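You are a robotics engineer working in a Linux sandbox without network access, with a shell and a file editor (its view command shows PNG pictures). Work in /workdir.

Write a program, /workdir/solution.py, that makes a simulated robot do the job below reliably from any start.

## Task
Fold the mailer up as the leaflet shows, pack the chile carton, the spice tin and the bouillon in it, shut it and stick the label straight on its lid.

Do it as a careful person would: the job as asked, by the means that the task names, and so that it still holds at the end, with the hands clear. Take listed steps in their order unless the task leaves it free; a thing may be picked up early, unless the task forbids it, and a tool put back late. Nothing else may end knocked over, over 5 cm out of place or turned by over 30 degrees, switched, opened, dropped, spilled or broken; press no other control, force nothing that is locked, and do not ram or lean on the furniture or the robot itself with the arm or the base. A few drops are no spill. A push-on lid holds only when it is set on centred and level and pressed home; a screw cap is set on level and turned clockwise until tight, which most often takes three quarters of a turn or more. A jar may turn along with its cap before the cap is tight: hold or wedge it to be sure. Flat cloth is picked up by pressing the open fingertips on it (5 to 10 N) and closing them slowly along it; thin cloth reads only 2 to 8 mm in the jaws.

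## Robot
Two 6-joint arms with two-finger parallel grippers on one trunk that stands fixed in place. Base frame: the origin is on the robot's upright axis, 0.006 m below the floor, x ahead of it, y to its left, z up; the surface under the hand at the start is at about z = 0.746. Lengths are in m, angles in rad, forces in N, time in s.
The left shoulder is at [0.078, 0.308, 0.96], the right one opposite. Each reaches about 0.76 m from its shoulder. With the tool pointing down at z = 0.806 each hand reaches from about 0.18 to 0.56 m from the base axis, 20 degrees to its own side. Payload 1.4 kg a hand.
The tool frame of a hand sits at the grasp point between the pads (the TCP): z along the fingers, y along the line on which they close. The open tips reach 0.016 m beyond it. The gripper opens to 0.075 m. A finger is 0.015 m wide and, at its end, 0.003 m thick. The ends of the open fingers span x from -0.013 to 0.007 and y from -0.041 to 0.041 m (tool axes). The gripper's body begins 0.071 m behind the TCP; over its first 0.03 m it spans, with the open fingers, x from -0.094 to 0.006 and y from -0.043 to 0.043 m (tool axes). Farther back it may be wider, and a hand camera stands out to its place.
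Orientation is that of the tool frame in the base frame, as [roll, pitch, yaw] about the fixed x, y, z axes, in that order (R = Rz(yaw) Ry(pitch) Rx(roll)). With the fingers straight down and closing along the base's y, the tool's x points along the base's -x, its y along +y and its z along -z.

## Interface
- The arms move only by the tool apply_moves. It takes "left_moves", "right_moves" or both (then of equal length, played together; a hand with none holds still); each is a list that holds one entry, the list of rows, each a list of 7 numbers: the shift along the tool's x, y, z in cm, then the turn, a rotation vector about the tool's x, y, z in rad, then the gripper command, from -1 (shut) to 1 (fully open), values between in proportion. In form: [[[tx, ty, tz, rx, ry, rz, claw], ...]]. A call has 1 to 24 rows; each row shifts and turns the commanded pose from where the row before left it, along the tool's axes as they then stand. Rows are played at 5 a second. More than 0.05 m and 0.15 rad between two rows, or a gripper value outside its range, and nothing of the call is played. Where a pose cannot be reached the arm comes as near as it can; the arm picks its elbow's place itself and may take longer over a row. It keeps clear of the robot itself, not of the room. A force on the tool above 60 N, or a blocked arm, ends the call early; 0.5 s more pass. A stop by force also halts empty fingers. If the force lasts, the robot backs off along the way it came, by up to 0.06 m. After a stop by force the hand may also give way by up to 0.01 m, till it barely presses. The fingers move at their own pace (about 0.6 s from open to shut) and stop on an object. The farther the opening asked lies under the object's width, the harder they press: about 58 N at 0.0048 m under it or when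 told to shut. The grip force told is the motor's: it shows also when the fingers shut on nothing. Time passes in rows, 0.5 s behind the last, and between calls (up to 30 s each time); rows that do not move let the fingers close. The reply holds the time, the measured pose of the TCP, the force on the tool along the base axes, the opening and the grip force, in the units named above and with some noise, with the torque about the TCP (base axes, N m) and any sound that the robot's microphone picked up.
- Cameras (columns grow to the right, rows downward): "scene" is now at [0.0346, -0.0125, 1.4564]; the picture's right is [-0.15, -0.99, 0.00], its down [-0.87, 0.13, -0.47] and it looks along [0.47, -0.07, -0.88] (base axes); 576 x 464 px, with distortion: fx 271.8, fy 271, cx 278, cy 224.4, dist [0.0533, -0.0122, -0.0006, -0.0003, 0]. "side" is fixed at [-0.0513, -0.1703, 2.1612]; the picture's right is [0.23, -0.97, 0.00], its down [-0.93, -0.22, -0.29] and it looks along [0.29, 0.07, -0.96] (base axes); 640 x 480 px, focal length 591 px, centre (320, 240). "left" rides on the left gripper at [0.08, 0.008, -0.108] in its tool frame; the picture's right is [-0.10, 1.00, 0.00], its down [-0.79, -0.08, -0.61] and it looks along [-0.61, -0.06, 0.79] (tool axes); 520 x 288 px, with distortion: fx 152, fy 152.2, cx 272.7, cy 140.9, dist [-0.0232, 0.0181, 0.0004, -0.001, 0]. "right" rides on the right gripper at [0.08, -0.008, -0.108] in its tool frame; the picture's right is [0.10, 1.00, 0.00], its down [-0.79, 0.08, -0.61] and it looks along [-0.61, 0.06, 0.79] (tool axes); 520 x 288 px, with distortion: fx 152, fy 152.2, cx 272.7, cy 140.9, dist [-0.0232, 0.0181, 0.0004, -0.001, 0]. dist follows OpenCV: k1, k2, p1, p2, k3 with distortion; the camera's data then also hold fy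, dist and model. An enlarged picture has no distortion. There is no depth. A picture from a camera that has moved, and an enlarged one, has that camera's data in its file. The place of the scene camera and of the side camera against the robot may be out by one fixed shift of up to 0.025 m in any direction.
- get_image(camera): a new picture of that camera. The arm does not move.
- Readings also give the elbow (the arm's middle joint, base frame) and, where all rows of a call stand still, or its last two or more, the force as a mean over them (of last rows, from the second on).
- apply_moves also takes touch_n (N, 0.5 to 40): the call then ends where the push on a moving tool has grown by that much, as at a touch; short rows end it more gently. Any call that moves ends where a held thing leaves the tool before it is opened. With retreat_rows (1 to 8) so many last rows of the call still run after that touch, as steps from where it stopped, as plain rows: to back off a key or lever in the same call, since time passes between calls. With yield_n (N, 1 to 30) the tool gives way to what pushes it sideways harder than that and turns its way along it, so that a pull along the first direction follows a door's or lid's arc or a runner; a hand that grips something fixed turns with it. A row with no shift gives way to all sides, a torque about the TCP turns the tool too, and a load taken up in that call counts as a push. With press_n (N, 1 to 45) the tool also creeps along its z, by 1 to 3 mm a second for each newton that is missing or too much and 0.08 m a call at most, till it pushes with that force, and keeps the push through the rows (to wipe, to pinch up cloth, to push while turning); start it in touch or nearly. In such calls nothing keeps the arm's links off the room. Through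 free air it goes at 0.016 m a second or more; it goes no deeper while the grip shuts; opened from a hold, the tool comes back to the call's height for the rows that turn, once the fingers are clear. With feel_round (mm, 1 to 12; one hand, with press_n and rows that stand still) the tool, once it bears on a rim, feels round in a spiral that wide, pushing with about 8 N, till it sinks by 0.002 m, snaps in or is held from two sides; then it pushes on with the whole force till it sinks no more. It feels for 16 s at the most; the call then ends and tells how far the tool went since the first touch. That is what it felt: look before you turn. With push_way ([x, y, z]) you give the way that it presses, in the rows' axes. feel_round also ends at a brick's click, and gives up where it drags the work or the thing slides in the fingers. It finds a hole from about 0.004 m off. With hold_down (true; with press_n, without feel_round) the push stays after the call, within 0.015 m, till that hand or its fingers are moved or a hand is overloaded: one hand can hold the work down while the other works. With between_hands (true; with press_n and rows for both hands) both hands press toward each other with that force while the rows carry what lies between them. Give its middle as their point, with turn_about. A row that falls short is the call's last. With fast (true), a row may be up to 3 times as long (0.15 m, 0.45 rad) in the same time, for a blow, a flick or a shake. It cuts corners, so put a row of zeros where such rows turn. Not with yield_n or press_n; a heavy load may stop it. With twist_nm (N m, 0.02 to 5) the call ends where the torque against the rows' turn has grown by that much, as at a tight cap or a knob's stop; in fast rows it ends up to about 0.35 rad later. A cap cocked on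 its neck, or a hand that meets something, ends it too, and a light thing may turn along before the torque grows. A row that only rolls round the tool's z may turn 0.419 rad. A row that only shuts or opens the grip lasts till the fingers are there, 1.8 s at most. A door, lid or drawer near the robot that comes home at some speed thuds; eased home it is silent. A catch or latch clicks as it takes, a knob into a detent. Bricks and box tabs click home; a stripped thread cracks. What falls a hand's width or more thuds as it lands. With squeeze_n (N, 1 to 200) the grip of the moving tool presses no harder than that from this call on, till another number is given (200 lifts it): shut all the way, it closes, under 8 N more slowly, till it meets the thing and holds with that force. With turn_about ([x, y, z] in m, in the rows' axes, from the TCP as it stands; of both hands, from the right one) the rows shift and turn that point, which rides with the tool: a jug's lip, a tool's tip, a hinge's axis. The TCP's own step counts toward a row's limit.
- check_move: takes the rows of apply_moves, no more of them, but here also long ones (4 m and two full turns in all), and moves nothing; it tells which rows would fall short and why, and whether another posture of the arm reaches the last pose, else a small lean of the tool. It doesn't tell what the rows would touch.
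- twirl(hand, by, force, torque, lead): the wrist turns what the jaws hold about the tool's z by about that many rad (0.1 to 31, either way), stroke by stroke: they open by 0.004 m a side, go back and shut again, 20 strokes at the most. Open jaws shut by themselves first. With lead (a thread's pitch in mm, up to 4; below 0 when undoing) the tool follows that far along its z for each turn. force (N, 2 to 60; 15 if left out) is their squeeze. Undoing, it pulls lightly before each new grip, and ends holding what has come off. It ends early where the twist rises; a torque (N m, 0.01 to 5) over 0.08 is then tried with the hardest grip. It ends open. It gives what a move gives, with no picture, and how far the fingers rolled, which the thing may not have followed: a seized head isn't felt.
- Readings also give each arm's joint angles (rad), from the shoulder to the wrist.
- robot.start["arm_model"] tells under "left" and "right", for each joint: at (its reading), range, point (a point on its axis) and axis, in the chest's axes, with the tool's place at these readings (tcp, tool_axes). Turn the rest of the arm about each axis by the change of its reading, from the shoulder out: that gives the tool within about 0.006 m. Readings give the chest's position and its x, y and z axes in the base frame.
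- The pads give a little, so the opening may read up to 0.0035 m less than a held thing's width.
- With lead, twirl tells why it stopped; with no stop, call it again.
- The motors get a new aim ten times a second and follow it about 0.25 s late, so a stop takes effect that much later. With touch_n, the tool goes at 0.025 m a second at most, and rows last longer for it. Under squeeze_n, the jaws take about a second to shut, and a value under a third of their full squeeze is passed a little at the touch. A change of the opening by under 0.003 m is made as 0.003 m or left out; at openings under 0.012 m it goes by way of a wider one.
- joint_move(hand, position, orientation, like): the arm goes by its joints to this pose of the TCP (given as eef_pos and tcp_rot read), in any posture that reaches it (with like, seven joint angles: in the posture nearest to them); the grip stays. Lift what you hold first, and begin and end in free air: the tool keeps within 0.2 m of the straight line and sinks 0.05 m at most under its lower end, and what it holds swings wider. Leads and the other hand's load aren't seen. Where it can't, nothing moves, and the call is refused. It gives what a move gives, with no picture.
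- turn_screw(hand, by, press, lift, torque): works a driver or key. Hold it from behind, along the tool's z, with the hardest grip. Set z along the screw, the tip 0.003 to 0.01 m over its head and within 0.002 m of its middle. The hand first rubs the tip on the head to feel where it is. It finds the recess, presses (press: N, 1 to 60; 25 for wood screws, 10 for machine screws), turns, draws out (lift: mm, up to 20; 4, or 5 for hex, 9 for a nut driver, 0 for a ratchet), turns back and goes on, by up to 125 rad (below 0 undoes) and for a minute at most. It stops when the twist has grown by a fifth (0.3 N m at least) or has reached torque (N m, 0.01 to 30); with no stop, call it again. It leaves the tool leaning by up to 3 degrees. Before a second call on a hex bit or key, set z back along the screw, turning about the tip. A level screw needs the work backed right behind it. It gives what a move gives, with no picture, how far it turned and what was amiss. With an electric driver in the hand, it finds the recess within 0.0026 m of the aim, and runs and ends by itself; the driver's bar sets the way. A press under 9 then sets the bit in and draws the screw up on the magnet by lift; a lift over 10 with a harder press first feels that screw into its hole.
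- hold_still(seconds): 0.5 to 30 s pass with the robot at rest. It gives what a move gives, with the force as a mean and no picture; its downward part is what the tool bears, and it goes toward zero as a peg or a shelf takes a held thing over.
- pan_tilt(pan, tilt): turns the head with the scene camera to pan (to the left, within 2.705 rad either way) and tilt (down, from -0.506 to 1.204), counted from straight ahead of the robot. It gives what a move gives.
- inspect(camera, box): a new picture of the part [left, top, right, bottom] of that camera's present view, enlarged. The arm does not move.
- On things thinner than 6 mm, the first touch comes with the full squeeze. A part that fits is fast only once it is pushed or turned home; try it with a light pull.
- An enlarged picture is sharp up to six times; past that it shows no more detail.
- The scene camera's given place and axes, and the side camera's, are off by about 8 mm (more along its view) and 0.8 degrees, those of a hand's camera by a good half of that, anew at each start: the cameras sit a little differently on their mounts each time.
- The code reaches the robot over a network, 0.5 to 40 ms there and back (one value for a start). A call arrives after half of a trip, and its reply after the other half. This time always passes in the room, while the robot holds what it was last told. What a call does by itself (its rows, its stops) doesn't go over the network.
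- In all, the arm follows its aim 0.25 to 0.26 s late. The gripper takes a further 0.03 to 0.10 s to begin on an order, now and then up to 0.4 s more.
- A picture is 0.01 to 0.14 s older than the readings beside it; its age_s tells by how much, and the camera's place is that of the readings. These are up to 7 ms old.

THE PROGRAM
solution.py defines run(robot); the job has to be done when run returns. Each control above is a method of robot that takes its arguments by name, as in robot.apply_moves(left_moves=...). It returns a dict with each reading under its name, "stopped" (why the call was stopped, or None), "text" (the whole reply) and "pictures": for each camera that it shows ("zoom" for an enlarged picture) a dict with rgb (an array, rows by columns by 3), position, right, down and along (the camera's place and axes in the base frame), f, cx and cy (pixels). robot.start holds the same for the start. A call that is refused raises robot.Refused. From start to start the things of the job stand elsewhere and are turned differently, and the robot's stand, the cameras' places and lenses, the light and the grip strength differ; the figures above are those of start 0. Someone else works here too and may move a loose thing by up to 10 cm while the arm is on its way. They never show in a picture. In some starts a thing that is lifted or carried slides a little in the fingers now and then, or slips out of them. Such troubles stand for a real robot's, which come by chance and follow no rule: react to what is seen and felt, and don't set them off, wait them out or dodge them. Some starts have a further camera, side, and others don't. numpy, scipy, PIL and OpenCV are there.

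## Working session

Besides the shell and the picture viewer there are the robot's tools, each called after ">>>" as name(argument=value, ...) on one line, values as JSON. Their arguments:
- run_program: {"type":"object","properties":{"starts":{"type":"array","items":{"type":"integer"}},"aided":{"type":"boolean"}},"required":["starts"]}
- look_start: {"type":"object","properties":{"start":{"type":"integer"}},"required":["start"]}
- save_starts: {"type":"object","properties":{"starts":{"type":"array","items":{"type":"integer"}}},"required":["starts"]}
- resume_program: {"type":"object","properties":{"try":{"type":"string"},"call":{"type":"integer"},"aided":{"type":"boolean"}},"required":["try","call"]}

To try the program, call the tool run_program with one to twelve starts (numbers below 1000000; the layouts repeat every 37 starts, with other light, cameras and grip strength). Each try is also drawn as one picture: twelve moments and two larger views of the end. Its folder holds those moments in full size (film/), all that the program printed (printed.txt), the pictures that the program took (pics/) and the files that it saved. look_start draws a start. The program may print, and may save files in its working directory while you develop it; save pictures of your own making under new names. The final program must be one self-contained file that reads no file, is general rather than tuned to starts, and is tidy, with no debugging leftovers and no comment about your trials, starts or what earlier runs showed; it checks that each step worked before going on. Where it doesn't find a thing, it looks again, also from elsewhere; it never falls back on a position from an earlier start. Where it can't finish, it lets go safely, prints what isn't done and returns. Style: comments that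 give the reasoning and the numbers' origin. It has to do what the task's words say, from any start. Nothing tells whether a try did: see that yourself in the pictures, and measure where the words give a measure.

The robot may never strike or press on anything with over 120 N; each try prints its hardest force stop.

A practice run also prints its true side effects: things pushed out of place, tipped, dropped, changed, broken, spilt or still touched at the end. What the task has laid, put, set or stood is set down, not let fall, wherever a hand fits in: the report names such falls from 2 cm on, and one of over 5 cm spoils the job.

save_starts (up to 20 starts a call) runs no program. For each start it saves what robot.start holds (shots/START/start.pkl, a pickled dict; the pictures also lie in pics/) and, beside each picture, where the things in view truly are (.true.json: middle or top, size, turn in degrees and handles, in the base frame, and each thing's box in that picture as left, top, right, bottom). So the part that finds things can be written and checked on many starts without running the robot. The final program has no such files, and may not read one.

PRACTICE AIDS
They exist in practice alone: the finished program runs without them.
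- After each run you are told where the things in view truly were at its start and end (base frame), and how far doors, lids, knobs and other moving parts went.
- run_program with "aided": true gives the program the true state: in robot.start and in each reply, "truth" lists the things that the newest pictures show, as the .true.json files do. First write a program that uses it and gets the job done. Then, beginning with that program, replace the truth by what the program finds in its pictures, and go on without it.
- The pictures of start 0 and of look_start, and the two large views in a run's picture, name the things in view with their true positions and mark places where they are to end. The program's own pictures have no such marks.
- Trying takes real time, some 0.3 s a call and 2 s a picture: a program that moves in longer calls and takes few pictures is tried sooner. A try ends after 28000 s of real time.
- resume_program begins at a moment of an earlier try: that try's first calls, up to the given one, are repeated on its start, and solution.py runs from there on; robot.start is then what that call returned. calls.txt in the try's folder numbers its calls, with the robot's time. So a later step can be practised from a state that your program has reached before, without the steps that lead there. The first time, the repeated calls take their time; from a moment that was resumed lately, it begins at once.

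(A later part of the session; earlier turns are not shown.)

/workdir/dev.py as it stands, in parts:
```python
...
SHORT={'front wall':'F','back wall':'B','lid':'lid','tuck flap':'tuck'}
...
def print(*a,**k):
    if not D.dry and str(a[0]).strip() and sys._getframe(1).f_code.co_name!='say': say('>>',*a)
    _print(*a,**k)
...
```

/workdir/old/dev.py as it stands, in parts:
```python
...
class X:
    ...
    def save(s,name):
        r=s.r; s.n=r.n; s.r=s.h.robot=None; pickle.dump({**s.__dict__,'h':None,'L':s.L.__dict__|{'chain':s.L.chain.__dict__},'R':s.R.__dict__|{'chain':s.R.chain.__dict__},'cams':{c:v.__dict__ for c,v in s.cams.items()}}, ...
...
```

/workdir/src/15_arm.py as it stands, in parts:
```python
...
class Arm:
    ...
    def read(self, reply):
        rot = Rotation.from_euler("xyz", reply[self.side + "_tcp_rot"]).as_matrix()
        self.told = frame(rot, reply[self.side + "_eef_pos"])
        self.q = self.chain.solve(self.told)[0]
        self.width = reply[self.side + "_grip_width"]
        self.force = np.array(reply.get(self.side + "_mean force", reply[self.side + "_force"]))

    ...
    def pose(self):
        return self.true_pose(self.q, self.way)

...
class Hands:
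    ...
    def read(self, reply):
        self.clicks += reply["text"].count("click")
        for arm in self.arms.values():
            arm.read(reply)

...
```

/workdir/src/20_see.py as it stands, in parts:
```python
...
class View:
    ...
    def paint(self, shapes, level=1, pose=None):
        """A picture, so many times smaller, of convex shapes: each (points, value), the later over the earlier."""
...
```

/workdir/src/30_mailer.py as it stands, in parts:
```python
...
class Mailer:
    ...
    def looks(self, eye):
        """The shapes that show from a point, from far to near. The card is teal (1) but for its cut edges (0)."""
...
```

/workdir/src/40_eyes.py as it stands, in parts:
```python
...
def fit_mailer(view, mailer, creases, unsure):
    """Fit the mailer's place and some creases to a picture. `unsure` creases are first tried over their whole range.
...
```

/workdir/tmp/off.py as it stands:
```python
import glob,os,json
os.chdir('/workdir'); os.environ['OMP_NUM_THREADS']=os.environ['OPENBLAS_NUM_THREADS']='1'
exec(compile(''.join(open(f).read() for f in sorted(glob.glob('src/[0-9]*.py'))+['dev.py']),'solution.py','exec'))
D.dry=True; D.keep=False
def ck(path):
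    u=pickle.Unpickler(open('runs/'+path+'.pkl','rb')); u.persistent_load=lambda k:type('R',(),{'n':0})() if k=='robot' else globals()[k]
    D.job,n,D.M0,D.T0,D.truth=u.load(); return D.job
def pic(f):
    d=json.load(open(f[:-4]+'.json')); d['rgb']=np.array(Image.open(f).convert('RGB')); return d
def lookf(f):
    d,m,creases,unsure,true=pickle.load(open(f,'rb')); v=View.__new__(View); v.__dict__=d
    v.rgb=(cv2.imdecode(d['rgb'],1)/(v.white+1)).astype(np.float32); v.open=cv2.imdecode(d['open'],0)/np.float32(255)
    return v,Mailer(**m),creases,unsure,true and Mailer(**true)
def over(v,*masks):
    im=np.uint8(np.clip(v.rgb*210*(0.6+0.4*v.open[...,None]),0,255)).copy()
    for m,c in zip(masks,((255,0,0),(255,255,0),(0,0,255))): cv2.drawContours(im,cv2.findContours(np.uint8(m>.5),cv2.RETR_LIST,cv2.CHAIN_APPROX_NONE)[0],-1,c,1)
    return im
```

>>> run_program(starts=[31,3,1,2,4,6], aided=true)

```text
start 31: the program ran to its end; ended at 997 s after 473 calls; force stops 1, the hardest at 71 N; side effects: none; picture: runs/060_start31/film.png
truly, at the start (base frame, m): mailer middle [0.431, -0.006, 0.738], turned -78.0 degrees; chile carton middle [0.421, 0.431, 0.745], turned -58.0 degrees; mailer inside top [0.435, -0.005, 0.739], turned -78.0 degrees; spice tin middle [0.374, 0.313, 0.745], turned -20.0 degrees; bouillon middle [0.228, -0.37, 0.744], turned -90.0 degrees; label middle [0.389, -0.405, 0.811], turned -94.0 degrees; mailer right front ear middle [0.362, -0.152, 0.738], turned to -0.0 degrees (shut 90.0, open 0.0); mailer right outer wall middle [0.458, -0.138, 0.738], turned to 0.0 degrees (shut 90.0, open 0.0); mailer right wall top middle [0.465, -0.172, 0.738], turned to 0.0 degrees (shut 90.0, open 0.0); mailer right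 inner wall middle [0.472, -0.206, 0.738], turned to 0.0 degrees (shut 90.0, open 0.0); mailer front wall middle [0.335, -0.025, 0.738], turned to 0.0 degrees (shut 90.0, open 0.0); mailer left front ear middle [0.31, 0.102, 0.738], turned to -0.0 degrees (shut 90.0, open 0.0); mailer left wall top middle [0.397, 0.161, 0.738], turned to 0.0 degrees (shut 90.0, open 0.0); mailer left inner wall middle [0.39, 0.194, 0.738], turned to 0.0 degrees (shut 90.0, open 0.0); mailer left outer wall middle [0.404, 0.126, 0.738], turned to 0.0 degrees (shut 90.0, open 0.0); mailer right back ear middle [0.552, -0.114, 0.738], turned to 0.0 degrees (shut 90.0, open 0.0)
truly, at the end (base frame, m): mailer middle [0.412, 0.025, 0.738], turned -87.0 degrees; chile carton middle [0.411, 0.08, 0.748], turned -177.0 degrees; mailer inside top [0.416, 0.025, 0.739], turned -87.0 degrees; spice tin middle [0.415, 0.022, 0.748], turned 0.0 degrees; bouillon middle [0.411, -0.036, 0.747], turned 4.0 degrees; label middle [0.389, -0.405, 0.811], turned -94.0 degrees; label feeder middle [0.422, -0.408, 0.774], turned -94.0 degrees; mailer left lid wing middle [0.473, 0.143, 0.868], turned to 9.9 degrees (shut 90.0, open 0.0); mailer left wall top middle [0.407, 0.125, 0.802], turned to 80.1 degrees (shut 90.0, open 0.0); mailer left front ear middle [0.371, 0.123, 0.768], turned to 89.6 degrees (shut 90.0, open 0.0); mailer left outer wall middle [0.407, 0.128, 0.77], turned to 89.6 degrees (shut 90.0, open 0.0); mailer left inner wall middle [0.408, 0.121, 0.771], turned to 99.1 degrees (shut 90.0, open 0.0); mailer left back ear middle [0.445, 0.126, 0.769], turned to 89.6 degrees (shut 90.0, open 0.0); mailer tuck flap middle [0.461, 0.027, 0.944], turned to 62.7 degrees (shut 90.0,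 open 0.0); mailer right wall top middle [0.416, -0.075, 0.802], turned to 79.6 degrees (shut 90.0, open 0.0); mailer right lid wing middle [0.489, -0.088, 0.867], turned to -2.7 degrees (shut 90.0, open 0.0)
truly, parts that move: mailer right front ear turns from 90 (shut) to 0 (open) degrees: -0 at the start, -20.6 to 156.2 on the way, 89.6 at the end; mailer right outer wall turns from 90 (shut) to 0 (open) degrees: 0 at the start, -0.1 to 92.9 on the way, 89.6 at the end; mailer right wall top turns from 90 (shut) to 0 (open) degrees: 0 at the start, 0 to 98.7 on the way, 79.6 at the end; mailer right inner wall turns from 90 (shut) to 0 (open) degrees: 0 at the start, 0 to 110.1 on the way, 99.6 at the end; mailer front wall turns from 90 (shut) to 0 (open) degrees: 0 at the start, 0 to 143.8 on the way, 90.1 at the end; mailer left front ear turns from 90 (shut) to 0 (open) degrees: -0 at the start, -20.6 to 157.9 on the way, 89.6 at the end; mailer left wall top turns from 90 (shut) to 0 (open) degrees: 0 at the start, 0 to 98 on the way, 80.1 at the end; mailer left inner wall turns from 90 (shut) to 0 (open) degrees: 0 at the start, 0 to 110 on the way, 99.1 at the end

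start 3: the program ran to its end; ended at 462 s after 250 calls; force stops 0; side effects: none; picture: runs/060_start3/film.png
truly, at the start (base frame, m): mailer middle [0.264, -0.157, 0.743], turned -106.0 degrees; chile carton middle [0.394, 0.353, 0.751], turned 133.0 degrees; mailer inside top [0.268, -0.158, 0.745], turned -106.0 degrees; spice tin middle [0.463, 0.015, 0.75], turned 75.0 degrees; bouillon middle [0.232, -0.517, 0.75], turned -138.0 degrees; label middle [0.369, -0.452, 0.817], turned -81.0 degrees; mailer right outer wall middle [0.226, -0.286, 0.743], turned to 0.0 degrees (shut 90.0, open 0.0); mailer right back ear middle [0.321, -0.308, 0.743], turned to 0.0 degrees (shut 90.0, open 0.0); mailer right wall top middle [0.217, -0.32, 0.743], turned to 0.0 degrees (shut 90.0, open 0.0); mailer right inner wall middle [0.207, -0.352, 0.743], turned to 0.0 degrees (shut 90.0, open 0.0); mailer right front ear middle [0.135, -0.254, 0.743], turned to -0.0 degrees (shut 90.0, open 0.0); mailer back wall middle [0.359, -0.184, 0.743], turned to -0.0 degrees (shut 90.0, open 0.0); label feeder middle [0.402, -0.447, 0.779], turned -81.0 degrees; mailer right lid wing middle [0.42, -0.323, 0.743], turned to 0.0 degrees (shut 90.0, open 0.0); mailer front wall middle [0.171, -0.129, 0.743], turned to 0.0 degrees (shut 90.0, open 0.0); mailer lid middle [0.451, -0.212, 0.743], turned to -0.0 degrees (shut 90.0, open 0.0)
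truly, at the end (base frame, m): mailer middle [0.425, 0.002, 0.743], turned -83.0 degrees; chile carton middle [0.394, 0.353, 0.751], turned 133.0 degrees; mailer inside top [0.429, 0.003, 0.745], turned -83.0 degrees; spice tin middle [0.523, 0.302, 0.75], turned 151.0 degrees; bouillon middle [0.232, -0.517, 0.75], turned -138.0 degrees; label middle [0.369, -0.452, 0.817], turned -81.0 degrees; label feeder middle [0.402, -0.447, 0.779], turned -81.0 degrees; mailer left inner wall middle [0.399, 0.205, 0.745], turned to 0.9 degrees (shut 90.0, open 0.0); mailer right inner wall middle [0.452, -0.2, 0.744], turned to 0.4 degrees (shut 90.0, open 0.0); mailer left wall top middle [0.404, 0.171, 0.743], turned to 0.8 degrees (shut 90.0, open 0.0); mailer right front ear middle [0.346, -0.139, 0.743], turned to 0.0 degrees (shut 90.0, open 0.0); mailer right wall top middle [0.447, -0.166, 0.743], turned to 0.5 degrees (shut 90.0, open 0.0); mailer left front ear middle [0.313, 0.119, 0.743], turned to 0.0 degrees (shut 90.0, open 0.0); mailer left outer wall middle [0.408, 0.136, 0.743], turned to 0.1 degrees (shut 90.0, open 0.0); mailer right outer wall middle [0.443, -0.132, 0.743], turned to 0.1 degrees (shut 90.0, open 0.0); mailer left back ear middle [0.505, 0.143, 0.743], turned to 0.1 degrees (shut 90.0, open 0.0)
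truly, parts that move: mailer right outer wall turns from 90 (shut) to 0 (open) degrees: 0 at the start, 0 to 1.5 on the way, 0.1 at the end; mailer right back ear turns from 90 (shut) to 0 (open) degrees: 0 at the start, 0 to 9.2 on the way, 0.8 at the end; mailer right wall top turns from 90 (shut) to 0 (open) degrees: 0 at the start, 0 to 0.6 on the way, 0.5 at the end; mailer right inner wall turns from 90 (shut) to 0 (open) degrees: 0 at the start, 0 to 0.4 on the way, 0.4 at the end; mailer right front ear turns from 90 (shut) to 0 (open) degrees: -0 at the start, -0 to -0 on the way, 0 at the end; mailer back wall turns from 90 (shut) to 0 (open) degrees: -0 at the start, -0 to -0 on the way, -0 at the end; mailer right lid wing turns from 90 (shut) to 0 (open) degrees: 0 at the start, 0 to 0 on the way, 0 at the end; mailer front wall turns from 90 (shut) to 0 (open) degrees: 0 at the start, 0 to 4.6 on the way, 0 at the end

start 1: the program ran to its end; ended at 451 s after 249 calls; force stops 0; side effects: none; picture: runs/060_start1/film.png
truly, at the start (base frame, m): mailer middle [0.351, 0.022, 0.744], turned -116.0 degrees; chile carton middle [0.589, 0.367, 0.752], turned -75.0 degrees; mailer inside top [0.355, 0.021, 0.746], turned -116.0 degrees; spice tin middle [0.375, 0.31, 0.751], turned 1.0 degrees; bouillon middle [0.383, -0.323, 0.751], turned -140.0 degrees; label middle [0.541, -0.413, 0.818], turned -105.0 degrees; mailer front wall middle [0.263, 0.066, 0.744], turned to 0.0 degrees (shut 90.0, open 0.0); mailer left front ear middle [0.321, 0.182, 0.744], turned to -0.0 degrees (shut 90.0, open 0.0); mailer right wall top middle [0.276, -0.13, 0.744], turned to 0.0 degrees (shut 90.0, open 0.0); mailer right outer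 wall middle [0.291, -0.099, 0.744], turned to 0.0 degrees (shut 90.0, open 0.0); mailer right inner wall middle [0.261, -0.161, 0.744], turned to 0.0 degrees (shut 90.0, open 0.0); mailer left outer wall middle [0.411, 0.144, 0.744], turned to 0.0 degrees (shut 90.0, open 0.0); mailer right back ear middle [0.38, -0.137, 0.744], turned to 0.0 degrees (shut 90.0, open 0.0); mailer left wall top middle [0.426, 0.175, 0.744], turned to 0.0 degrees (shut 90.0, open 0.0); mailer right front ear middle [0.207, -0.051, 0.744], turned to -0.0 degrees (shut 90.0, open 0.0); mailer left inner wall middle [0.441, 0.206, 0.744], turned to 0.0 degrees (shut 90.0, open 0.0)
truly, at the end (base frame, m): mailer middle [0.41, 0.011, 0.769], turned -85.0 degrees; chile carton middle [0.589, 0.367, 0.752], turned -75.0 degrees; mailer inside top [0.415, 0.011, 0.769], turned -85.0 degrees; spice tin middle [0.326, 0.35, 0.751], turned 41.0 degrees; bouillon middle [0.383, -0.323, 0.751], turned -140.0 degrees; label middle [0.541, -0.413, 0.818], turned -105.0 degrees; mailer left inner wall middle [0.392, 0.214, 0.77], turned to -0.3 degrees (shut 90.0, open 0.0); mailer left front ear middle [0.342, 0.134, 0.824], turned to -8.5 degrees (shut 90.0, open 0.0); mailer right front ear middle [0.365, -0.123, 0.824], turned to -8.5 degrees (shut 90.0, open 0.0); mailer right inner wall middle [0.429, -0.193, 0.771], turned to 1.1 degrees (shut 90.0, open 0.0); mailer left wall top middle [0.395, 0.18, 0.77], turned to -0.2 degrees (shut 90.0, open 0.0); mailer right wall top middle [0.426, -0.159, 0.77], turned to 1.0 degrees (shut 90.0, open 0.0); mailer left outer wall middle [0.398, 0.145, 0.769], turned to 0.2 degrees (shut 90.0, open 0.0); mailer right outer wall middle [0.422, -0.124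, 0.77], turned to 0.2 degrees (shut 90.0, open 0.0); label feeder middle [0.573, -0.422, 0.78], turned -105.0 degrees; mailer left back ear middle [0.49, 0.148, 0.745], turned to 0.2 degrees (shut 90.0, open 0.0)
truly, parts that move: mailer front wall turns from 90 (shut) to 0 (open) degrees: 0 at the start, 0 to 143.7 on the way, 85.6 at the end; mailer left front ear turns from 90 (shut) to 0 (open) degrees: -0 at the start, -20.3 to -0 on the way, -8.5 at the end; mailer right wall top turns from 90 (shut) to 0 (open) degrees: 0 at the start, 0 to 1.7 on the way, 1 at the end; mailer right outer wall turns from 90 (shut) to 0 (open) degrees: 0 at the start, 0 to 4 on the way, 0.2 at the end; mailer right inner wall turns from 90 (shut) to 0 (open) degrees: 0 at the start, 0 to 1.3 on the way, 1.1 at the end; mailer left outer wall turns from 90 (shut) to 0 (open) degrees: 0 at the start, 0 to 1.8 on the way, 0.2 at the end; mailer right back ear turns from 90 (shut) to 0 (open) degrees: 0 at the start, 0 to 1.3 on the way, 1.1 at the end; mailer left wall top turns from 90 (shut) to 0 (open) degrees: 0 at the start, -0.4 to 1.1 on the way, -0.2 at the end

start 2: the program ran to its end; ended at 426 s after 231 calls; force stops 0; side effects: none; picture: runs/060_start2/film.png
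truly, at the start (base frame, m): mailer middle [0.295, 0.038, 0.735], turned -84.0 degrees; chile carton middle [0.447, 0.318, 0.742], turned 68.0 degrees; mailer inside top [0.299, 0.039, 0.736], turned -84.0 degrees; spice tin middle [0.385, 0.435, 0.742], turned -30.0 degrees; bouillon middle [0.219, -0.286, 0.741], turned -83.0 degrees; label middle [0.351, -0.324, 0.809], turned -75.0 degrees; mailer left wall top middle [0.278, 0.207, 0.735], turned to 0.0 degrees (shut 90.0, open 0.0); mailer left inner wall middle [0.275, 0.242, 0.735], turned to 0.0 degrees (shut 90.0, open 0.0); mailer left back ear middle [0.378, 0.177, 0.735], turned to 0.0 degrees (shut 90.0, open 0.0); mailer left outer wall middle [0.281, 0.173, 0.735], turned to 0.0 degrees (shut 90.0, open 0.0); mailer right front ear middle [0.212, -0.101, 0.735], turned to -0.0 degrees (shut 90.0, open 0.0); mailer right outer wall middle [0.309, -0.096, 0.735], turned to 0.0 degrees (shut 90.0, open 0.0); mailer right wall top middle [0.312, -0.131, 0.735], turned to 0.0 degrees (shut 90.0, open 0.0); mailer right inner wall middle [0.316, -0.165, 0.735], turned to 0.0 degrees (shut 90.0, open 0.0); mailer front wall middle [0.198, 0.029, 0.735], turned to 0.0 degrees (shut 90.0, open 0.0); mailer left front ear middle [0.186, 0.158, 0.735], turned to -0.0 degrees (shut 90.0, open 0.0)
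truly, at the end (base frame, m): mailer middle [0.407, 0.089, 0.735], turned -92.0 degrees; chile carton middle [0.425, 0.524, 0.742], turned -176.0 degrees; mailer inside top [0.411, 0.089, 0.737], turned -92.0 degrees; spice tin middle [0.385, 0.435, 0.742], turned -30.0 degrees; bouillon middle [0.219, -0.286, 0.741], turned -83.0 degrees; label middle [0.351, -0.324, 0.809], turned -75.0 degrees; label feeder middle [0.383, -0.316, 0.771], turned -75.0 degrees; mailer left front ear middle [0.338, 0.221, 0.765], turned to -9.4 degrees (shut 90.0, open 0.0); mailer left inner wall middle [0.415, 0.293, 0.735], turned to -0.3 degrees (shut 90.0, open 0.0); mailer left wall top middle [0.414, 0.259, 0.735], turned to -0.2 degrees (shut 90.0, open 0.0); mailer left outer wall middle [0.412, 0.224, 0.735], turned to 0.3 degrees (shut 90.0, open 0.0); mailer left back ear middle [0.509, 0.215, 0.736], turned to 1.0 degrees (shut 90.0, open 0.0); mailer front wall middle [0.338, 0.091, 0.766], turned to 85.8 degrees (shut 90.0, open 0.0); mailer right inner wall middle [0.4, -0.115, 0.737], turned to 1.1 degrees (shut 90.0, open 0.0); mailer right wall top middle [0.401, -0.081, 0.736], turned to 1.1 degrees (shut 90.0, open 0.0); mailer right front ear middle [0.329, -0.038, 0.765], turned to -9.4 degrees (shut 90.0, open 0.0)
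truly, parts that move: mailer left wall top turns from 90 (shut) to 0 (open) degrees: 0 at the start, -0.3 to 0 on the way, -0.2 at the end; mailer left inner wall turns from 90 (shut) to 0 (open) degrees: 0 at the start, -0.4 to 0 on the way, -0.3 at the end; mailer left back ear turns from 90 (shut) to 0 (open) degrees: 0 at the start, 0 to 7.3 on the way, 1 at the end; mailer left outer wall turns from 90 (shut) to 0 (open) degrees: 0 at the start, -0.9 to 0.4 on the way, 0.3 at the end; mailer right front ear turns from 90 (shut) to 0 (open) degrees: -0 at the start, -21.6 to -0 on the way, -9.4 at the end; mailer right outer wall turns from 90 (shut) to 0 (open) degrees: 0 at the start, 0 to 3.4 on the way, 0.4 at the end; mailer right wall top turns from 90 (shut) to 0 (open) degrees: 0 at the start, 0 to 1.4 on the way, 1.1 at the end; mailer right inner wall turns from 90 (shut) to 0 (open) degrees: 0 at the start, 0 to 1.1 on the way, 1.1 at the end

start 4: the program ran to its end; ended at 435 s after 250 calls; force stops 0; side effects: none; picture: runs/060_start4/film.png
truly, at the start (base frame, m): mailer middle [0.448, -0.158, 0.737], turned -106.0 degrees; chile carton middle [0.517, 0.203, 0.744], turned -83.0 degrees; mailer inside top [0.452, -0.159, 0.738], turned -106.0 degrees; spice tin middle [0.409, 0.162, 0.744], turned -115.0 degrees; bouillon middle [0.311, -0.468, 0.743], turned -2.0 degrees; label middle [0.435, -0.486, 0.81], turned -89.0 degrees; mailer left front ear middle [0.391, -0.006, 0.737], turned to -0.0 degrees (shut 90.0, open 0.0); mailer front wall middle [0.354, -0.131, 0.737], turned to 0.0 degrees (shut 90.0, open 0.0); mailer right front ear middle [0.32, -0.256, 0.737], turned to -0.0 degrees (shut 90.0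, open 0.0); mailer right inner wall middle [0.392, -0.354, 0.737], turned to 0.0 degrees (shut 90.0, open 0.0); mailer right wall top middle [0.402, -0.321, 0.737], turned to 0.0 degrees (shut 90.0, open 0.0); mailer right outer wall middle [0.411, -0.287, 0.737], turned to 0.0 degrees (shut 90.0, open 0.0); mailer left outer wall middle [0.485, -0.028, 0.737], turned to 0.0 degrees (shut 90.0, open 0.0); mailer left wall top middle [0.495, 0.006, 0.737], turned to 0.0 degrees (shut 90.0, open 0.0); mailer left inner wall middle [0.504, 0.039, 0.737], turned to 0.0 degrees (shut 90.0, open 0.0); label feeder middle [0.468, -0.485, 0.773], turned -89.0 degrees
truly, at the end (base frame, m): mailer middle [0.406, -0.057, 0.738], turned -94.0 degrees; chile carton middle [0.52, 0.286, 0.744], turned -1.0 degrees; mailer inside top [0.41, -0.058, 0.739], turned -94.0 degrees; spice tin middle [0.336, 0.267, 0.744], turned 24.0 degrees; bouillon middle [0.311, -0.468, 0.743], turned -2.0 degrees; label middle [0.435, -0.486, 0.81], turned -89.0 degrees; mailer right inner wall middle [0.392, -0.261, 0.739], turned to 0.8 degrees (shut 90.0, open 0.0); mailer right front ear middle [0.324, -0.181, 0.769], turned to -10.1 degrees (shut 90.0, open 0.0); mailer right wall top middle [0.394, -0.227, 0.738], turned to 1.0 degrees (shut 90.0, open 0.0); label feeder middle [0.468, -0.485, 0.773], turned -89.0 degrees; mailer right outer wall middle [0.397, -0.192, 0.738], turned to 0.3 degrees (shut 90.0, open 0.0); mailer left inner wall middle [0.42, 0.146, 0.738], turned to -0.0 degrees (shut 90.0, open 0.0); mailer left front ear middle [0.342, 0.077, 0.769], turned to -10.1 degrees (shut 90.0, open 0.0); mailer left wall top middle [0.418, 0.112, 0.738], turned to -0.0 degrees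 (shut 90.0, open 0.0); mailer right back ear middle [0.493, -0.194, 0.737], turned to 1.0 degrees (shut 90.0, open 0.0); mailer front wall middle [0.338, -0.053, 0.77], turned to 86.0 degrees (shut 90.0, open 0.0)
truly, parts that move: mailer left front ear turns from 90 (shut) to 0 (open) degrees: -0 at the start, -23 to 8.1 on the way, -10.1 at the end; mailer front wall turns from 90 (shut) to 0 (open) degrees: 0 at the start, -0.1 to 144.6 on the way, 86 at the end; mailer right front ear turns from 90 (shut) to 0 (open) degrees: -0 at the start, -23 to 6.1 on the way, -10.1 at the end; mailer right inner wall turns from 90 (shut) to 0 (open) degrees: 0 at the start, 0 to 0.9 on the way, 0.8 at the end; mailer right wall top turns from 90 (shut) to 0 (open) degrees: 0 at the start, 0 to 1.2 on the way, 1 at the end; mailer right outer wall turns from 90 (shut) to 0 (open) degrees: 0 at the start, 0 to 2.9 on the way, 0.3 at the end; mailer left outer wall turns from 90 (shut) to 0 (open) degrees: 0 at the start, 0 to 0.3 on the way, 0.1 at the end; mailer left wall top turns from 90 (shut) to 0 (open) degrees: 0 at the start, 0 to 0 on the way, -0 at the end

start 6: the program ran to its end; ended at 1015 s after 484 calls; force stops 0; side effects: none; picture: runs/060_start6/film.png
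truly, at the start (base frame, m): mailer middle [0.342, -0.028, 0.736], turned -97.0 degrees; chile carton middle [0.58, 0.225, 0.744], turned 132.0 degrees; mailer inside top [0.346, -0.029, 0.738], turned -97.0 degrees; spice tin middle [0.355, 0.407, 0.743], turned 123.0 degrees; bouillon middle [0.559, -0.257, 0.743], turned -155.0 degrees; label middle [0.518, -0.376, 0.81], turned -121.0 degrees; label feeder middle [0.547, -0.393, 0.772], turned -121.0 degrees; mailer right inner wall middle [0.317, -0.231, 0.736], turned to 0.0 degrees (shut 90.0, open 0.0); mailer right wall top middle [0.321, -0.197, 0.736], turned to 0.0 degrees (shut 90.0, open 0.0); mailer left inner wall middle [0.368, 0.174, 0.736], turned to 0.0 degrees (shut 90.0, open 0.0); mailer right outer wall middle [0.325, -0.162, 0.736], turned to 0.0 degrees (shut 90.0, open 0.0); mailer right back ear middle [0.422, -0.169, 0.736], turned to 0.0 degrees (shut 90.0, open 0.0); mailer left wall top middle [0.363, 0.14, 0.736], turned to 0.0 degrees (shut 90.0, open 0.0); mailer right front ear middle [0.23, -0.145, 0.736], turned to -0.0 degrees (shut 90.0, open 0.0)
truly, at the end (base frame, m): mailer middle [0.415, 0.046, 0.736], turned -86.0 degrees; chile carton middle [0.408, 0.103, 0.747], turned 4.0 degrees; mailer inside top [0.419, 0.047, 0.738], turned -86.0 degrees; spice tin middle [0.411, 0.043, 0.746], turned 1.0 degrees; bouillon middle [0.428, -0.013, 0.746], turned -176.0 degrees; label middle [0.518, -0.376, 0.81], turned -121.0 degrees; mailer left lid wing middle [0.456, 0.15, 0.867], turned to 69.3 degrees (shut 90.0, open 0.0); mailer left wall top middle [0.408, 0.146, 0.8], turned to 80.1 degrees (shut 90.0, open 0.0); mailer left front ear middle [0.371, 0.144, 0.767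], turned to 89.6 degrees (shut 90.0, open 0.0); label feeder middle [0.547, -0.393, 0.772], turned -121.0 degrees; mailer left outer wall middle [0.408, 0.15, 0.768], turned to 89.6 degrees (shut 90.0, open 0.0); mailer left inner wall middle [0.408, 0.143, 0.769], turned to 99.2 degrees (shut 90.0, open 0.0); mailer left back ear middle [0.445, 0.149, 0.767], turned to 89.6 degrees (shut 90.0, open 0.0); mailer tuck flap middle [0.464, 0.05, 0.941], turned to 65.4 degrees (shut 90.0, open 0.0); mailer right lid wing middle [0.495, -0.064, 0.866], turned to -1.7 degrees (shut 90.0, open 0.0); mailer right wall top middle [0.423, -0.053, 0.8], turned to 80.1 degrees (shut 90.0, open 0.0)
truly, parts that move: mailer right inner wall turns from 90 (shut) to 0 (open) degrees: 0 at the start, 0 to 109.6 on the way, 99.2 at the end; mailer right wall top turns from 90 (shut) to 0 (open) degrees: 0 at the start, 0 to 98 on the way, 80.1 at the end; mailer left inner wall turns from 90 (shut) to 0 (open) degrees: 0 at the start, 0 to 110.7 on the way, 99.2 at the end; mailer right outer wall turns from 90 (shut) to 0 (open) degrees: 0 at the start, -0.1 to 92.2 on the way, 89.6 at the end; mailer right back ear turns from 90 (shut) to 0 (open) degrees: 0 at the start, -19.4 to 153.1 on the way, 89.6 at the end; mailer left wall top turns from 90 (shut) to 0 (open) degrees: 0 at the start, 0 to 99.2 on the way, 80.1 at the end; mailer right front ear turns from 90 (shut) to 0 (open) degrees: -0 at the start, -17.5 to 157.7 on the way, 89.6 at the end; mailer left front ear turns from 90 (shut) to 0 (open) degrees: -0 at the start, -17.5 to 164.1 on the way, 89.6 at the end
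```

```bash
cd /workdir; W=110 N=1300 ./sm | sed 's/place [^;]*;//g'
```

```text
## runs/060_start1: [getting_ready 103];>> bring the mailer within reach: a finger has slipped off the edge.;[front_wall 174];FAIL Trouble('could not lift the back wall') phases:2603 back_wall:2166 insist:1341;
## runs/060_start2: [getting_ready 105];[front_wall 158];FAIL Trouble('could not lift the back wall') phases:2603 back_wall:2166 insist:1341;
## runs/060_start3: [getting_ready 115];FAIL Trouble('could not fold the front wall') phases:2603 front_wall:2162 fold_in_turn:1881 insist:1341;
## runs/060_start31: [getting_ready 109];[front_wall 160];[back_wall 204];[ears 263];!! 293 play the left forearm leant on something, up to 4 N;!! 306 squeeze heard: click, click;!! 349 squeeze heard: click, click;!! 350 roll_and_lock stopped in row 2 (left hand): the force on the tool passed its limit at 71 N (the reading;>> fold the back wall and the left outer wall: stopped in row 2 (left hand): the force on the tool passed its ;[sides 358];>> pack the bouillon: the bouillon has moved.;[packing 444];FAIL Trouble('the mailer does not look as it should') phases:2603 lid_flaps:2238 fold_in_turn:1881 insist:1339;
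## runs/060_start4: [getting_ready 109];[front_wall 179];FAIL Trouble('could not lift the back wall') phases:2603 back_wall:2166 insist:1341;
## runs/060_start6: [getting_ready 106];>> bring the mailer within reach: the mailer has moved.;[front_wall 179];[back_wall 222];[ears 264];!! 308 squeeze heard: click, click;!! 378 squeeze heard: click, click;[sides 383];easiest l pack_pick 26,6 plate:8;T put_in l 7,42,42;T put_in l 0,35,35;easiest r pack_pick 26,1 label feeder:10;T put_in r 0,32,32;[packing 454];easiest r flap_turn 32,90,10 Rw:6;FAIL Trouble('the mailer does not look as it should') phases:2603 lid_flaps:2238 fold_in_turn:1881 insist:1339;
```

```bash
cd /workdir && W=150 ./lg 2 160 192 | grep -v recheck; echo; W=150 ./lg 4 180 205 | grep -v recheck; echo;  W=150 ./lg 6 180 205 | grep -v recheck
```

```text
165 start_back_wall r30,-70,40 e-2,-1,-3 f0,0,1 |
166 start_back_wall r30,-70,40 e-2,-1,-4 f-1,0,1 w2.6/28 |
167 start_back_wall r29,-47,72 e3,-3,-4 f2,-2,0 w2.6/28 | MAI406,95,769/-86/10 Ro2.9 Rt1.2
168 start_back_wall travel | MAI405,95,768/-86/10
169 start_back_wall l-118,205,7 e4,0,0 f1,-4,2 | MAI403,88,765/-87/9 Lw1.2
171 start_back_wall r35,-71,85 e0,0,1 f0,0,-1 | MAI402,80,735/-91/0 Ro0.7
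173 hold r0,0,3 e-3,2,3 f0,-1,1 | MAI403,82,735/-92/0
174 hold r0,0,3 e1,0,-5 f3,-4,23 | MAI405,84,735/-92/0
177 start_back_wall l-168,146,58 e-1,0,0 f0,2,-2 |
178 insist l-168,146,88 e-1,-1,-1 f0,2,-1 |
180 insist r-22,2,33 e-5,3,4 f0,0,0 |
189 start_back_wall r30,-70,40 e-2,-1,-2 f0,0,1 |
190 start_back_wall r30,-70,40 e-2,-1,-2 f0,0,1 w2.6/27 | MAI405,85,735/-91/0
191 start_back_wall r25,-64,72 e5,-1,-3 f3,-2,0 w2.6/28 | MAI407,96,768/-86/10 Ro3.3 Ri1.1
192 start_back_wall travel | MAI406,95,767/-86/10

186 start_back_wall r30,-71,40 e2,-3,-3 f0,0,1 |
187 start_back_wall r30,-71,40 e1,-2,-3 f0,0,1 w2.5/30 | MAI414,-36,737/-89/0
188 start_back_wall r44,-75,71 e4,-3,-3 f-1,2,-1 w2.5/30 | MAI406,-44,771/-86/10 F81 Ro2.7 Rt1.0
plan l lid_lift ahead=20 | table:4 chile carton:6 (1s)
189 start_back_wall travel | MAI405,-44,771/-86/10
190 start_back_wall l-118,205,7 e1,-2,1 f-1,-3,2 | MAI405,-45,771/-86/10 Lw1.2
192 start_back_wall r35,-75,84 e1,3,1 f1,0,-1 | MAI400,-59,738/-90/1 F86 B1.4 Lw2.6 Ro0.7
193 hold travel | MAI399,-60,738/-90/1
194 hold r0,0,3 e0,2,2 f0,-1,4 | MAI403,-57,737/-91/0 B-0.0 Lw1.1
195 hold r0,0,3 e5,-4,-5 f4,-3,24 |
198 start_back_wall l-176,169,58 e-1,-2,-7 f0,3,-3 |
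199 insist l-176,169,88 e-2,0,-1 f1,4,-2 |
201 insist r-22,5,33 e-3,3,3 f-1,0,-1 | MAI403,-56,737/-91/0

186 start_back_wall r30,-71,40 e1,-1,-1 f0,0,1 |
187 start_back_wall r30,-71,40 e1,0,-1 f0,0,2 w2.7/31 |
188 start_back_wall r45,-71,71 e7,-2,-4 f-1,2,-1 w2.7/31 | MAI407,56,768/-84/10 F82 Ro2.8
190 start_back_wall l-118,205,7 e4,-1,2 f0,-4,2 |
192 start_back_wall r35,-74,84 e2,2,2 f0,0,-1 | MAI409,51,741/-87/3 F85 B1.8 Lw3.0 Ro1.4
193 hold travel | MAI409,50,741/-87/2
194 hold r0,0,3 e3,0,3 f2,-2,4 | MAI409,51,737/-87/1 B5 lid1.9 Lw6
195 hold r0,0,3 e10,-6,-7 f2,-2,24 | MAI410,51,736/-87/0
196 look 0.91 -0.2,3.9/0.2 F85-3
198 start_back_wall l-173,159,58 e-1,0,-4 f0,2,-2 | MAI410,50,736/-88/0 B27 lid8 Lw12
199 insist l-173,159,88 e-2,2,1 f1,3,-2 |
201 insist r-18,-4,33 e0,2,3 f0,-1,-1 | lid0.4
203 look 0.98 Lw12-10
```

```bash
cd /workdir && W=130 ./lg 1 176 250 | grep -v "recheck\|insist.*|$" | cut -c1-130 | tail -32; W=150 ./lg 1 120 140 | grep "slide_blank\|>>"
```

```text
189 hold r0,0,3 e3,-1,2 f2,0,4 | MAI401,-7,744/-88/0 B2.2
190 hold r0,0,3 e7,-8,-6 f3,-3,24 |
191 look 0.96 0.7,2.8/-0.0 F86-2
193 start_back_wall l-168,146,58 e1,-5,-5 f0,2,-3 | MAI402,-9,744/-90/0 B0.2 Lw45
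197 insist r-26,5,33 e-1,7,7 f1,0,0 | MAI402,-8,744/-90/0
206 start_back_wall r30,-70,40 e0,-2,0 f0,0,1 |
207 start_back_wall r30,-70,40 e0,-2,-1 f0,0,2 w2.9/33 | MAI401,-8,744/-90/0
208 start_back_wall r21,-60,72 e6,-2,-1 f2,-2,0 w2.9/33 | MAI407,7,778/-84/10 F82 Ro2.8
209 start_back_wall travel | MAI406,6,777/-84/10
210 start_back_wall l-118,205,7 e4,-4,1 f0,-3,2 | MAI401,2,774/-84/9
212 start_back_wall r35,-73,85 e0,2,5 f0,1,-1 | MAI403,15,745/-84/0 F86 Lw49 Ro0.5
214 hold r0,0,3 e2,-2,2 f1,0,2 | MAI404,15,745/-84/0
215 hold r0,0,3 e6,-9,-5 f3,-1,23 | MAI404,15,744/-84/0
218 start_back_wall l-168,146,58 e1,-2,1 f0,1,-2 | B7 lid-2.1 Lw52
222 insist r-4,3,33 e-1,4,6 f0,0,-1 | MAI404,15,751/-84/6
224 look 0.95 1.1,5.9/-0.2 F86+4 B7-7 Lbe0-5 Rbe1-6
230 look 0.95 0.6,6.4/0.2 F86+7
231 start_back_wall r30,-68,40 e1,-3,1 f0,0,1 |
232 start_back_wall r30,-68,40 e0,-3,0 f0,0,1 w2.2/32 | MAI406,16,751/-84/6
233 start_back_wall r38,-68,72 e5,-1,-2 f1,-1,0 w2.2/33 | MAI406,8,781/-84/14 F80 B10 Ro3.9
234 start_back_wall travel | MAI405,8,781/-84/14
235 start_back_wall l-118,205,7 e5,-5,1 f0,-3,2 | MAI402,6,779/-84/14 lid-0.9
236 start_back_wall r35,-65,85 e1,1,4 f0,1,-1 | MAI403,13,756/-84/9 F86 Ro0.3
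237 hold travel | MAI404,12,756/-83/9
238 hold r0,0,3 e3,-2,2 f2,0,4 | MAI403,12,744/-83/0
239 hold r0,0,3 e6,-8,-5 f3,-3,24 |
240 look 0.87 1.0,3.8/-0.3 F86+9 Rfe-8-4
242 start_back_wall l-168,148,58 e1,-3,-1 f0,1,-2 | MAI405,10,744/-85/0 B21 lid1.6 Lw56
246 insist r-7,2,33 e1,4,3 f-1,0,-1 | MAI405,10,749/-85/4
247 insist travel | MAI410,11,769/-85/22
248 look 0.85 3.1,17.6/0.3 B21-27 tuck0+6 Lbe0-10 Lw56-6 Rbe1-11 Rw0-4
FAIL Trouble('could not lift the back wall') phases:2603 back_wall:2166 insist:1341
126 slide_blank l-130,86,2 e3,0,3 f0,5,9 r150,86,2 e5,-2,2 f2,1,7 | MAI351,22,745/-116/0
127 slide_blank l-127,86,11 e27,-4,0 f0,0,-1 r146,86,11 e-24,12,9 f0,1,-2 | MAI357,33,745/-114/0 Rbe1.3
>> While trying to bring the mailer within reach: a finger has slipped off the edge.
136 slide_blank l-149,86,2 e1,2,5 f-2,2,7 r149,86,2 e5,-3,2 f1,1,6 |
137 slide_blank l-146,86,11 e31,3,8 f0,3,-1 r146,86,11 e-25,10,10 f0,1,-2 | MAI367,48,745/-112/0
>> While trying to bring the mailer within reach: a finger has slipped off the edge.
```

```bash
cd /workdir && W=130 ./lg 3 160 250 | grep -v "recheck\|insist.*|$" | cut -c1-130 | head -42; W=130 ./lg 2 140 157 | grep -v "recheck\|insist.*|$"
```

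```text
164 prise_and_fold r50,-78,50 e2,1,-2 f-1,1,0 |
166 insist l-29,10,33 e3,1,0 f0,1,0 | MAI427,0,743/-85/0
168 look 0.98 -0.7,-1.7/0.0 F1+4
174 hold l-28,10,3 e2,-2,0 f-1,-1,2 | MAI426,-1,743/-85/0
175 hold l-28,10,3 e-2,-13,-15 f1,4,29 |
178 prise_and_fold r50,-113,2 e3,5,3 f2,-8,4 w34.6/3 |
179 prise_and_fold r53,-107,14 e-19,54,27 f0,-1,-1 | MAI429,1,743/-83/0
180 prise_and_fold r50,-113,3 e2,9,2 f2,-7,3 w34.6/2 |
181 prise_and_fold r50,-105,33 e-15,32,22 f-1,0,-1 |
187 prise_and_fold r50,-78,50 e1,0,-1 f-1,2,-1 |
189 insist l-29,11,33 e4,1,1 f1,1,0 | MAI429,0,743/-83/0
191 look 0.98 -0.9,-1.7/0.3 F0+4
198 look 0.98 -0.8,-1.8/0.3
199 slide_blank l-222,-12,2 e-2,-5,1 f-2,-1,7 r222,-12,2 e3,0,1 f1,0,4 |
200 slide_blank l-218,-12,11 e3,-3,-2 f-4,1,-2 w33.8/2 r218,-12,11 e0,-1,-3 f4,0,-2 w34.4/2 | MAI429,-3,743/-82/0 Lo2.4 Ro1.5
201 slide_blank l-223,0,11 e3,-2,-1 f-4,-3,1 w33.8/2 r211,-38,11 e0,0,-2 f4,2,-1 w34.4/2 | MAI423,2,743/-88/0 Lt1.9 Li1.6
202 slide_blank l-235,1,44 e2,0,-2 f1,0,-1 r223,-39,44 e0,0,-2 f-1,0,-1 | MAI422,2,743/-87/0 Lo0.2 Ro0.0
207 look 0.98 -0.3,-1.7/0.1
209 hold l-27,10,3 e2,-2,0 f-2,0,3 | MAI422,1,743/-87/0
210 hold l-27,10,3 e-1,-12,-14 f1,4,29 |
211 look 0.98 -0.0,-1.6/0.0
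213 prise_and_fold r50,-113,2 e3,6,4 f2,-10,5 w34.7/3 |
214 prise_and_fold r53,-107,14 e3,5,-2 f1,-8,-3 w34.7/4 | MAI425,2,743/-85/0 F5
215 prise_and_fold r50,-113,3 e0,9,2 f2,-8,3 w34.6/2 | F0.3
216 prise_and_fold r50,-105,33 e-14,29,16 f0,-1,-2 |
222 prise_and_fold r50,-78,50 e0,1,-2 f0,1,1 | MAI424,2,743/-85/0
226 look 0.98 -0.4,-1.6/0.1 F0+4
232 hold l-27,10,3 e1,-2,0 f-1,0,3 | MAI424,1,743/-85/0
233 hold l-27,10,3 e-3,-12,-14 f1,5,28 | MAI423,1,743/-85/0
236 prise_and_fold r50,-113,2 e3,6,4 f3,-10,5 w34.7/3 |
237 prise_and_fold r53,-107,14 e-18,52,21 f-1,0,-2 | MAI427,3,743/-83/0 Lt0.8
238 prise_and_fold r50,-113,3 e1,9,2 f3,-6,3 w34.4/2 |
239 prise_and_fold r50,-105,33 e-13,31,19 f0,-1,-1 |
245 prise_and_fold r50,-78,50 e-1,2,-1 f-1,1,0 | MAI426,3,743/-83/0
247 insist l-28,11,33 e2,1,1 f0,0,-2 | MAI425,2,743/-83/0
249 look 0.98 F0+4
FAIL Trouble('could not fold the front wall') phases:2603 front_wall:2162 fold_in_turn:1881 insist:1341
141 hold l-12,13,3 e1,-1,1 f0,0,2 | MAI392,92,735/-89/0
142 hold l-12,13,3 e-2,-12,-12 f0,5,28 | MAI389,92,735/-89/0
144 attempt travel | MAI388,92,735/-89/0
145 prise_and_fold r50,-113,2 e0,1,3 f4,-10,3 w34.0/4 |
146 prise_and_fold r50,-111,14 e1,1,-3 f0,-9,-3 w34.0/4 | MAI388,92,735/-88/0 F5
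147 prise_and_fold r50,-113,3 e-2,2,2 f3,-9,3 w34.0/3 | F1.2
148 prise_and_fold r50,-105,32 e-2,-4,-7 f0,-6,-6 w34.0/3 | F18
154 prise_and_fold r50,-78,49 e2,-1,-1 f3,-1,1 | MAI388,91,735/-88/0 F85 Lfe-10 Rfe-10
156 insist l-14,15,33 e3,5,2 f1,0,0 | MAI387,91,735/-88/0
== front_wall call 158 t259 cpu18
```

```bash
cd /workdir
W=130 ./lg 3 140 162 | grep -v "recheck\|insist.*|$" | tail -9; grep -h "prise_and_fold r5.,-1[01].,1[345] " -A1 runs/05[457]*/log.txt runs/060*/log.txt | grep -v "^--" | sed 's/prise_and_fold//;s/w3.*|//;s/MAI[^ ]*//' | paste - - | cut -c1-150; W=150 ./lg 31 446 | grep -v "recheck\|insist.*|$"; W=150 ./lg 6 460 | grep -v "recheck\|insist.*|$"
```

```text
141 slide_blank l-219,15,11 e3,-4,-3 f-4,-1,-2 w34.0/2 r127,79,11 e1,1,0 f4,1,-2 | MAI266,-160,743/-105/0 Lo1.4 Rbe7
143 slide_blank l-410,49,11 e4,-1,-1 f-2,-5,0 r-104,221,11 e-4,-1,3 f6,-3,1 w72.4/2 | MAI425,1,743/-87/0
144 slide_blank l-421,43,44 e1,1,-3 f0,0,-2 r-93,227,44 e-1,-2,-5 f0,1,-1 | Lo-0.0 Rbe1.3
151 hold l-28,10,3 e1,-4,0 f-1,0,3 | MAI425,-1,743/-87/0
152 hold l-28,10,3 e-2,-13,-14 f1,5,29 |
155 prise_and_fold r50,-113,2 e3,5,3 f1,-9,4 w34.6/3 |
156 prise_and_fold r53,-108,14 e-17,52,24 f0,-2,-2 | MAI427,1,743/-85/0
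157 prise_and_fold r50,-113,3 e1,7,2 f2,-7,2 w34.6/2 |
158 prise_and_fold r50,-105,33 e-14,30,18 f-1,0,-2 |
179  r50,-109,14 e0,0,-2 f0,-9,-4  F6	180  r50,-113,3 e0,3,2 f1,-7,2  F1.2
146  r50,-111,14 e1,1,-3 f0,-9,-3   F5	147  r50,-113,3 e-2,2,2 f3,-9,3  F1.2
156  r53,-108,14 e-17,52,24 f0,-2,-2 | 	157  r50,-113,3 e1,7,2 f2,-7,2 
179  r53,-107,14 e-19,54,27 f0,-1,-1 | 	180  r50,-113,3 e2,9,2 f2,-7,3 
214  r53,-107,14 e3,5,-2 f1,-8,-3   F5	215  r50,-113,3 e0,9,2 f2,-8,3  F0.3
237  r53,-107,14 e-18,52,21 f-1,0,-2 |  Lt0.8	238  r50,-113,3 e1,9,2 f3,-6,3 
167  r54,-108,14 e1,1,-3 f-1,-9,-3  F5	168  r50,-113,3 e2,3,2 f2,-8,2  F1.0
447 by_front_wall l-25,-68,36 e-3,-5,1 f0,0,2 |
448 by_front_wall l-25,-68,36 e2,-1,1 f-1,0,3 w2.6/34 |
449 by_front_wall l-23,-67,37 e-3,-4,-3 f-1,-1,13 w2.6/34 |
450 look 0.90
452 play r49,68,224 e0,2,1 f1,0,1 |
453 play r49,68,224 e0,1,0 f1,0,1 w2.3/30 | tuck2.2
456 play r103,35,210 e0,-1,4 f-1,2,-1 | lid-1.8 tuck63
459 look 0.86 F90+3
463 attempt r148,25,148 e0,1,0 f-1,0,-1 | MAI412,25,738/-87/0 CAR411,80,748/-177/0 TIN415,22,748/0/0 BOU411,-36,747/4/0 lid-6 Rw-2.7
465 insist l-23,-67,122 e2,4,1 f1,1,-1 | lid-1.4
467 look 0.80 F90+7
469 look 0.80 F90+7
471 look 0.80 F90+7
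FAIL Trouble('the mailer does not look as it should') phases:2603 lid_flaps:2238 fold_in_turn:1881 insist:1339 look:1319
460 look 0.93 -0.7,1.7/0.0
463 play r33,70,224 e0,0,2 f1,-3,1 |
464 play r33,70,224 e0,1,1 f1,-3,1 w2.2/31 |
467 play r88,41,207 e2,3,3 f0,2,-2 | lid-5 tuck66
470 look 0.90 -0.7,1.7/0.0
474 attempt r148,26,148 e2,3,2 f0,0,-2 | MAI415,47,736/-86/0 CAR408,103,747/4/0 TIN411,43,746/2/0 BOU428,-13,746/-176/0 Rw-1.7
475 attempt travel | MAI415,46,736/-86/0 TIN411,43,746/1/0
476 insist l-3,-68,119 e2,6,3 f1,0,-1 | lid-1.3
478 look 0.78 -0.9,1.8/0.2 F90+4
480 look 0.78 -0.9,1.7/0.2 F90+4
482 look 0.78 -0.9,1.8/0.2 F90+4
FAIL Trouble('the mailer does not look as it should') phases:2603 lid_flaps:2238 fold_in_turn:1881 insist:1339 look:1319
```

```bash
cd /workdir && sed -n '/^class Mailer/,$p' src/30_mailer.py; grep "^plan.*wing_push" runs/060_start{31,6}/log.txt; python3 - <<'E'
exec(open('tmp/off.py').read())
ims=[]
for f in ('runs/060_start31/look459.pkl','runs/060_start31/look467.pkl'):
    v,m,c,u,t=lookf(f); s,seen=fit_mailer.__closure__[1].cell_contents(v,m,c,u) if 0 else (0,m); print({SHORT[k]:round(m.angles[k]) for k in c})
    ims.append(cv2.resize(over(v,v.paint(m.looks(v.pose[:3,3]))),(520,420)))
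Image.fromarray(np.hstack(ims)).save('tmp/a.png')
E
```

```text
class Mailer:
    """Where the mailer is and how far each crease is folded (degrees)."""

    def __init__(self, pose, angles=None):
        self.pose = pose
        self.angles = dict.fromkeys(PANELS, 0.0) | (angles or {})

    def folded(self, folds=None):
        """For each panel, the pose that takes its flat coordinates to the mailer's, with some creases set otherwise."""
        return folded_frames(tuple((self.angles | (folds or {})).values()))

    def corners(self):
        return np.vstack([carry(self.pose @ self.folded()[name], panel[3]) for name, panel in PANELS.items()])

    def looks(self, eye):
        """The shapes that show from a point, from far to near. The card is teal (1) but for its cut edges (0)."""
        frames, layers = self.folded(), []
        for name, (faces, sides) in SKINS.items():
            pose = self.pose @ frames[name]
            seen_from = (eye - pose[:3, 3]) @ pose[:3, :3]
            shapes = [(side, int(creased)) for side, normal, creased in sides if normal @ (seen_from - side[0]) > 0]
            shapes.append((faces[int(seen_from[2] > 0)], 1))
            layers.append((carry(pose, faces[0].mean(0))[2], [(carry(pose, points), value) for points, value in shapes]))
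        return [shape for _, shapes in sorted(layers, key=lambda layer: layer[0]) for shape in shapes]

    def hand(self, at, rot, part=(0, 0, 0)):
        """The hand's pose with a part of it (mm from the middle of the tips) at a point (mm, the mailer's axes)."""
        return self.pose @ frame(rot, np.multiply(at, MM)) @ frame(pos=np.multiply(part, -MM))

    def way(self, vector):
        return self.pose[:3, :3] @ np.asarray(vector, float)


{'F': 92, 'B': 90, 'lid': -1, 'tuck': 63, 'Lw': 10, 'Rw': 1}
{'F': 93, 'B': 90, 'lid': -2, 'tuck': 62, 'Lw': 10, 'Rw': 87}
```

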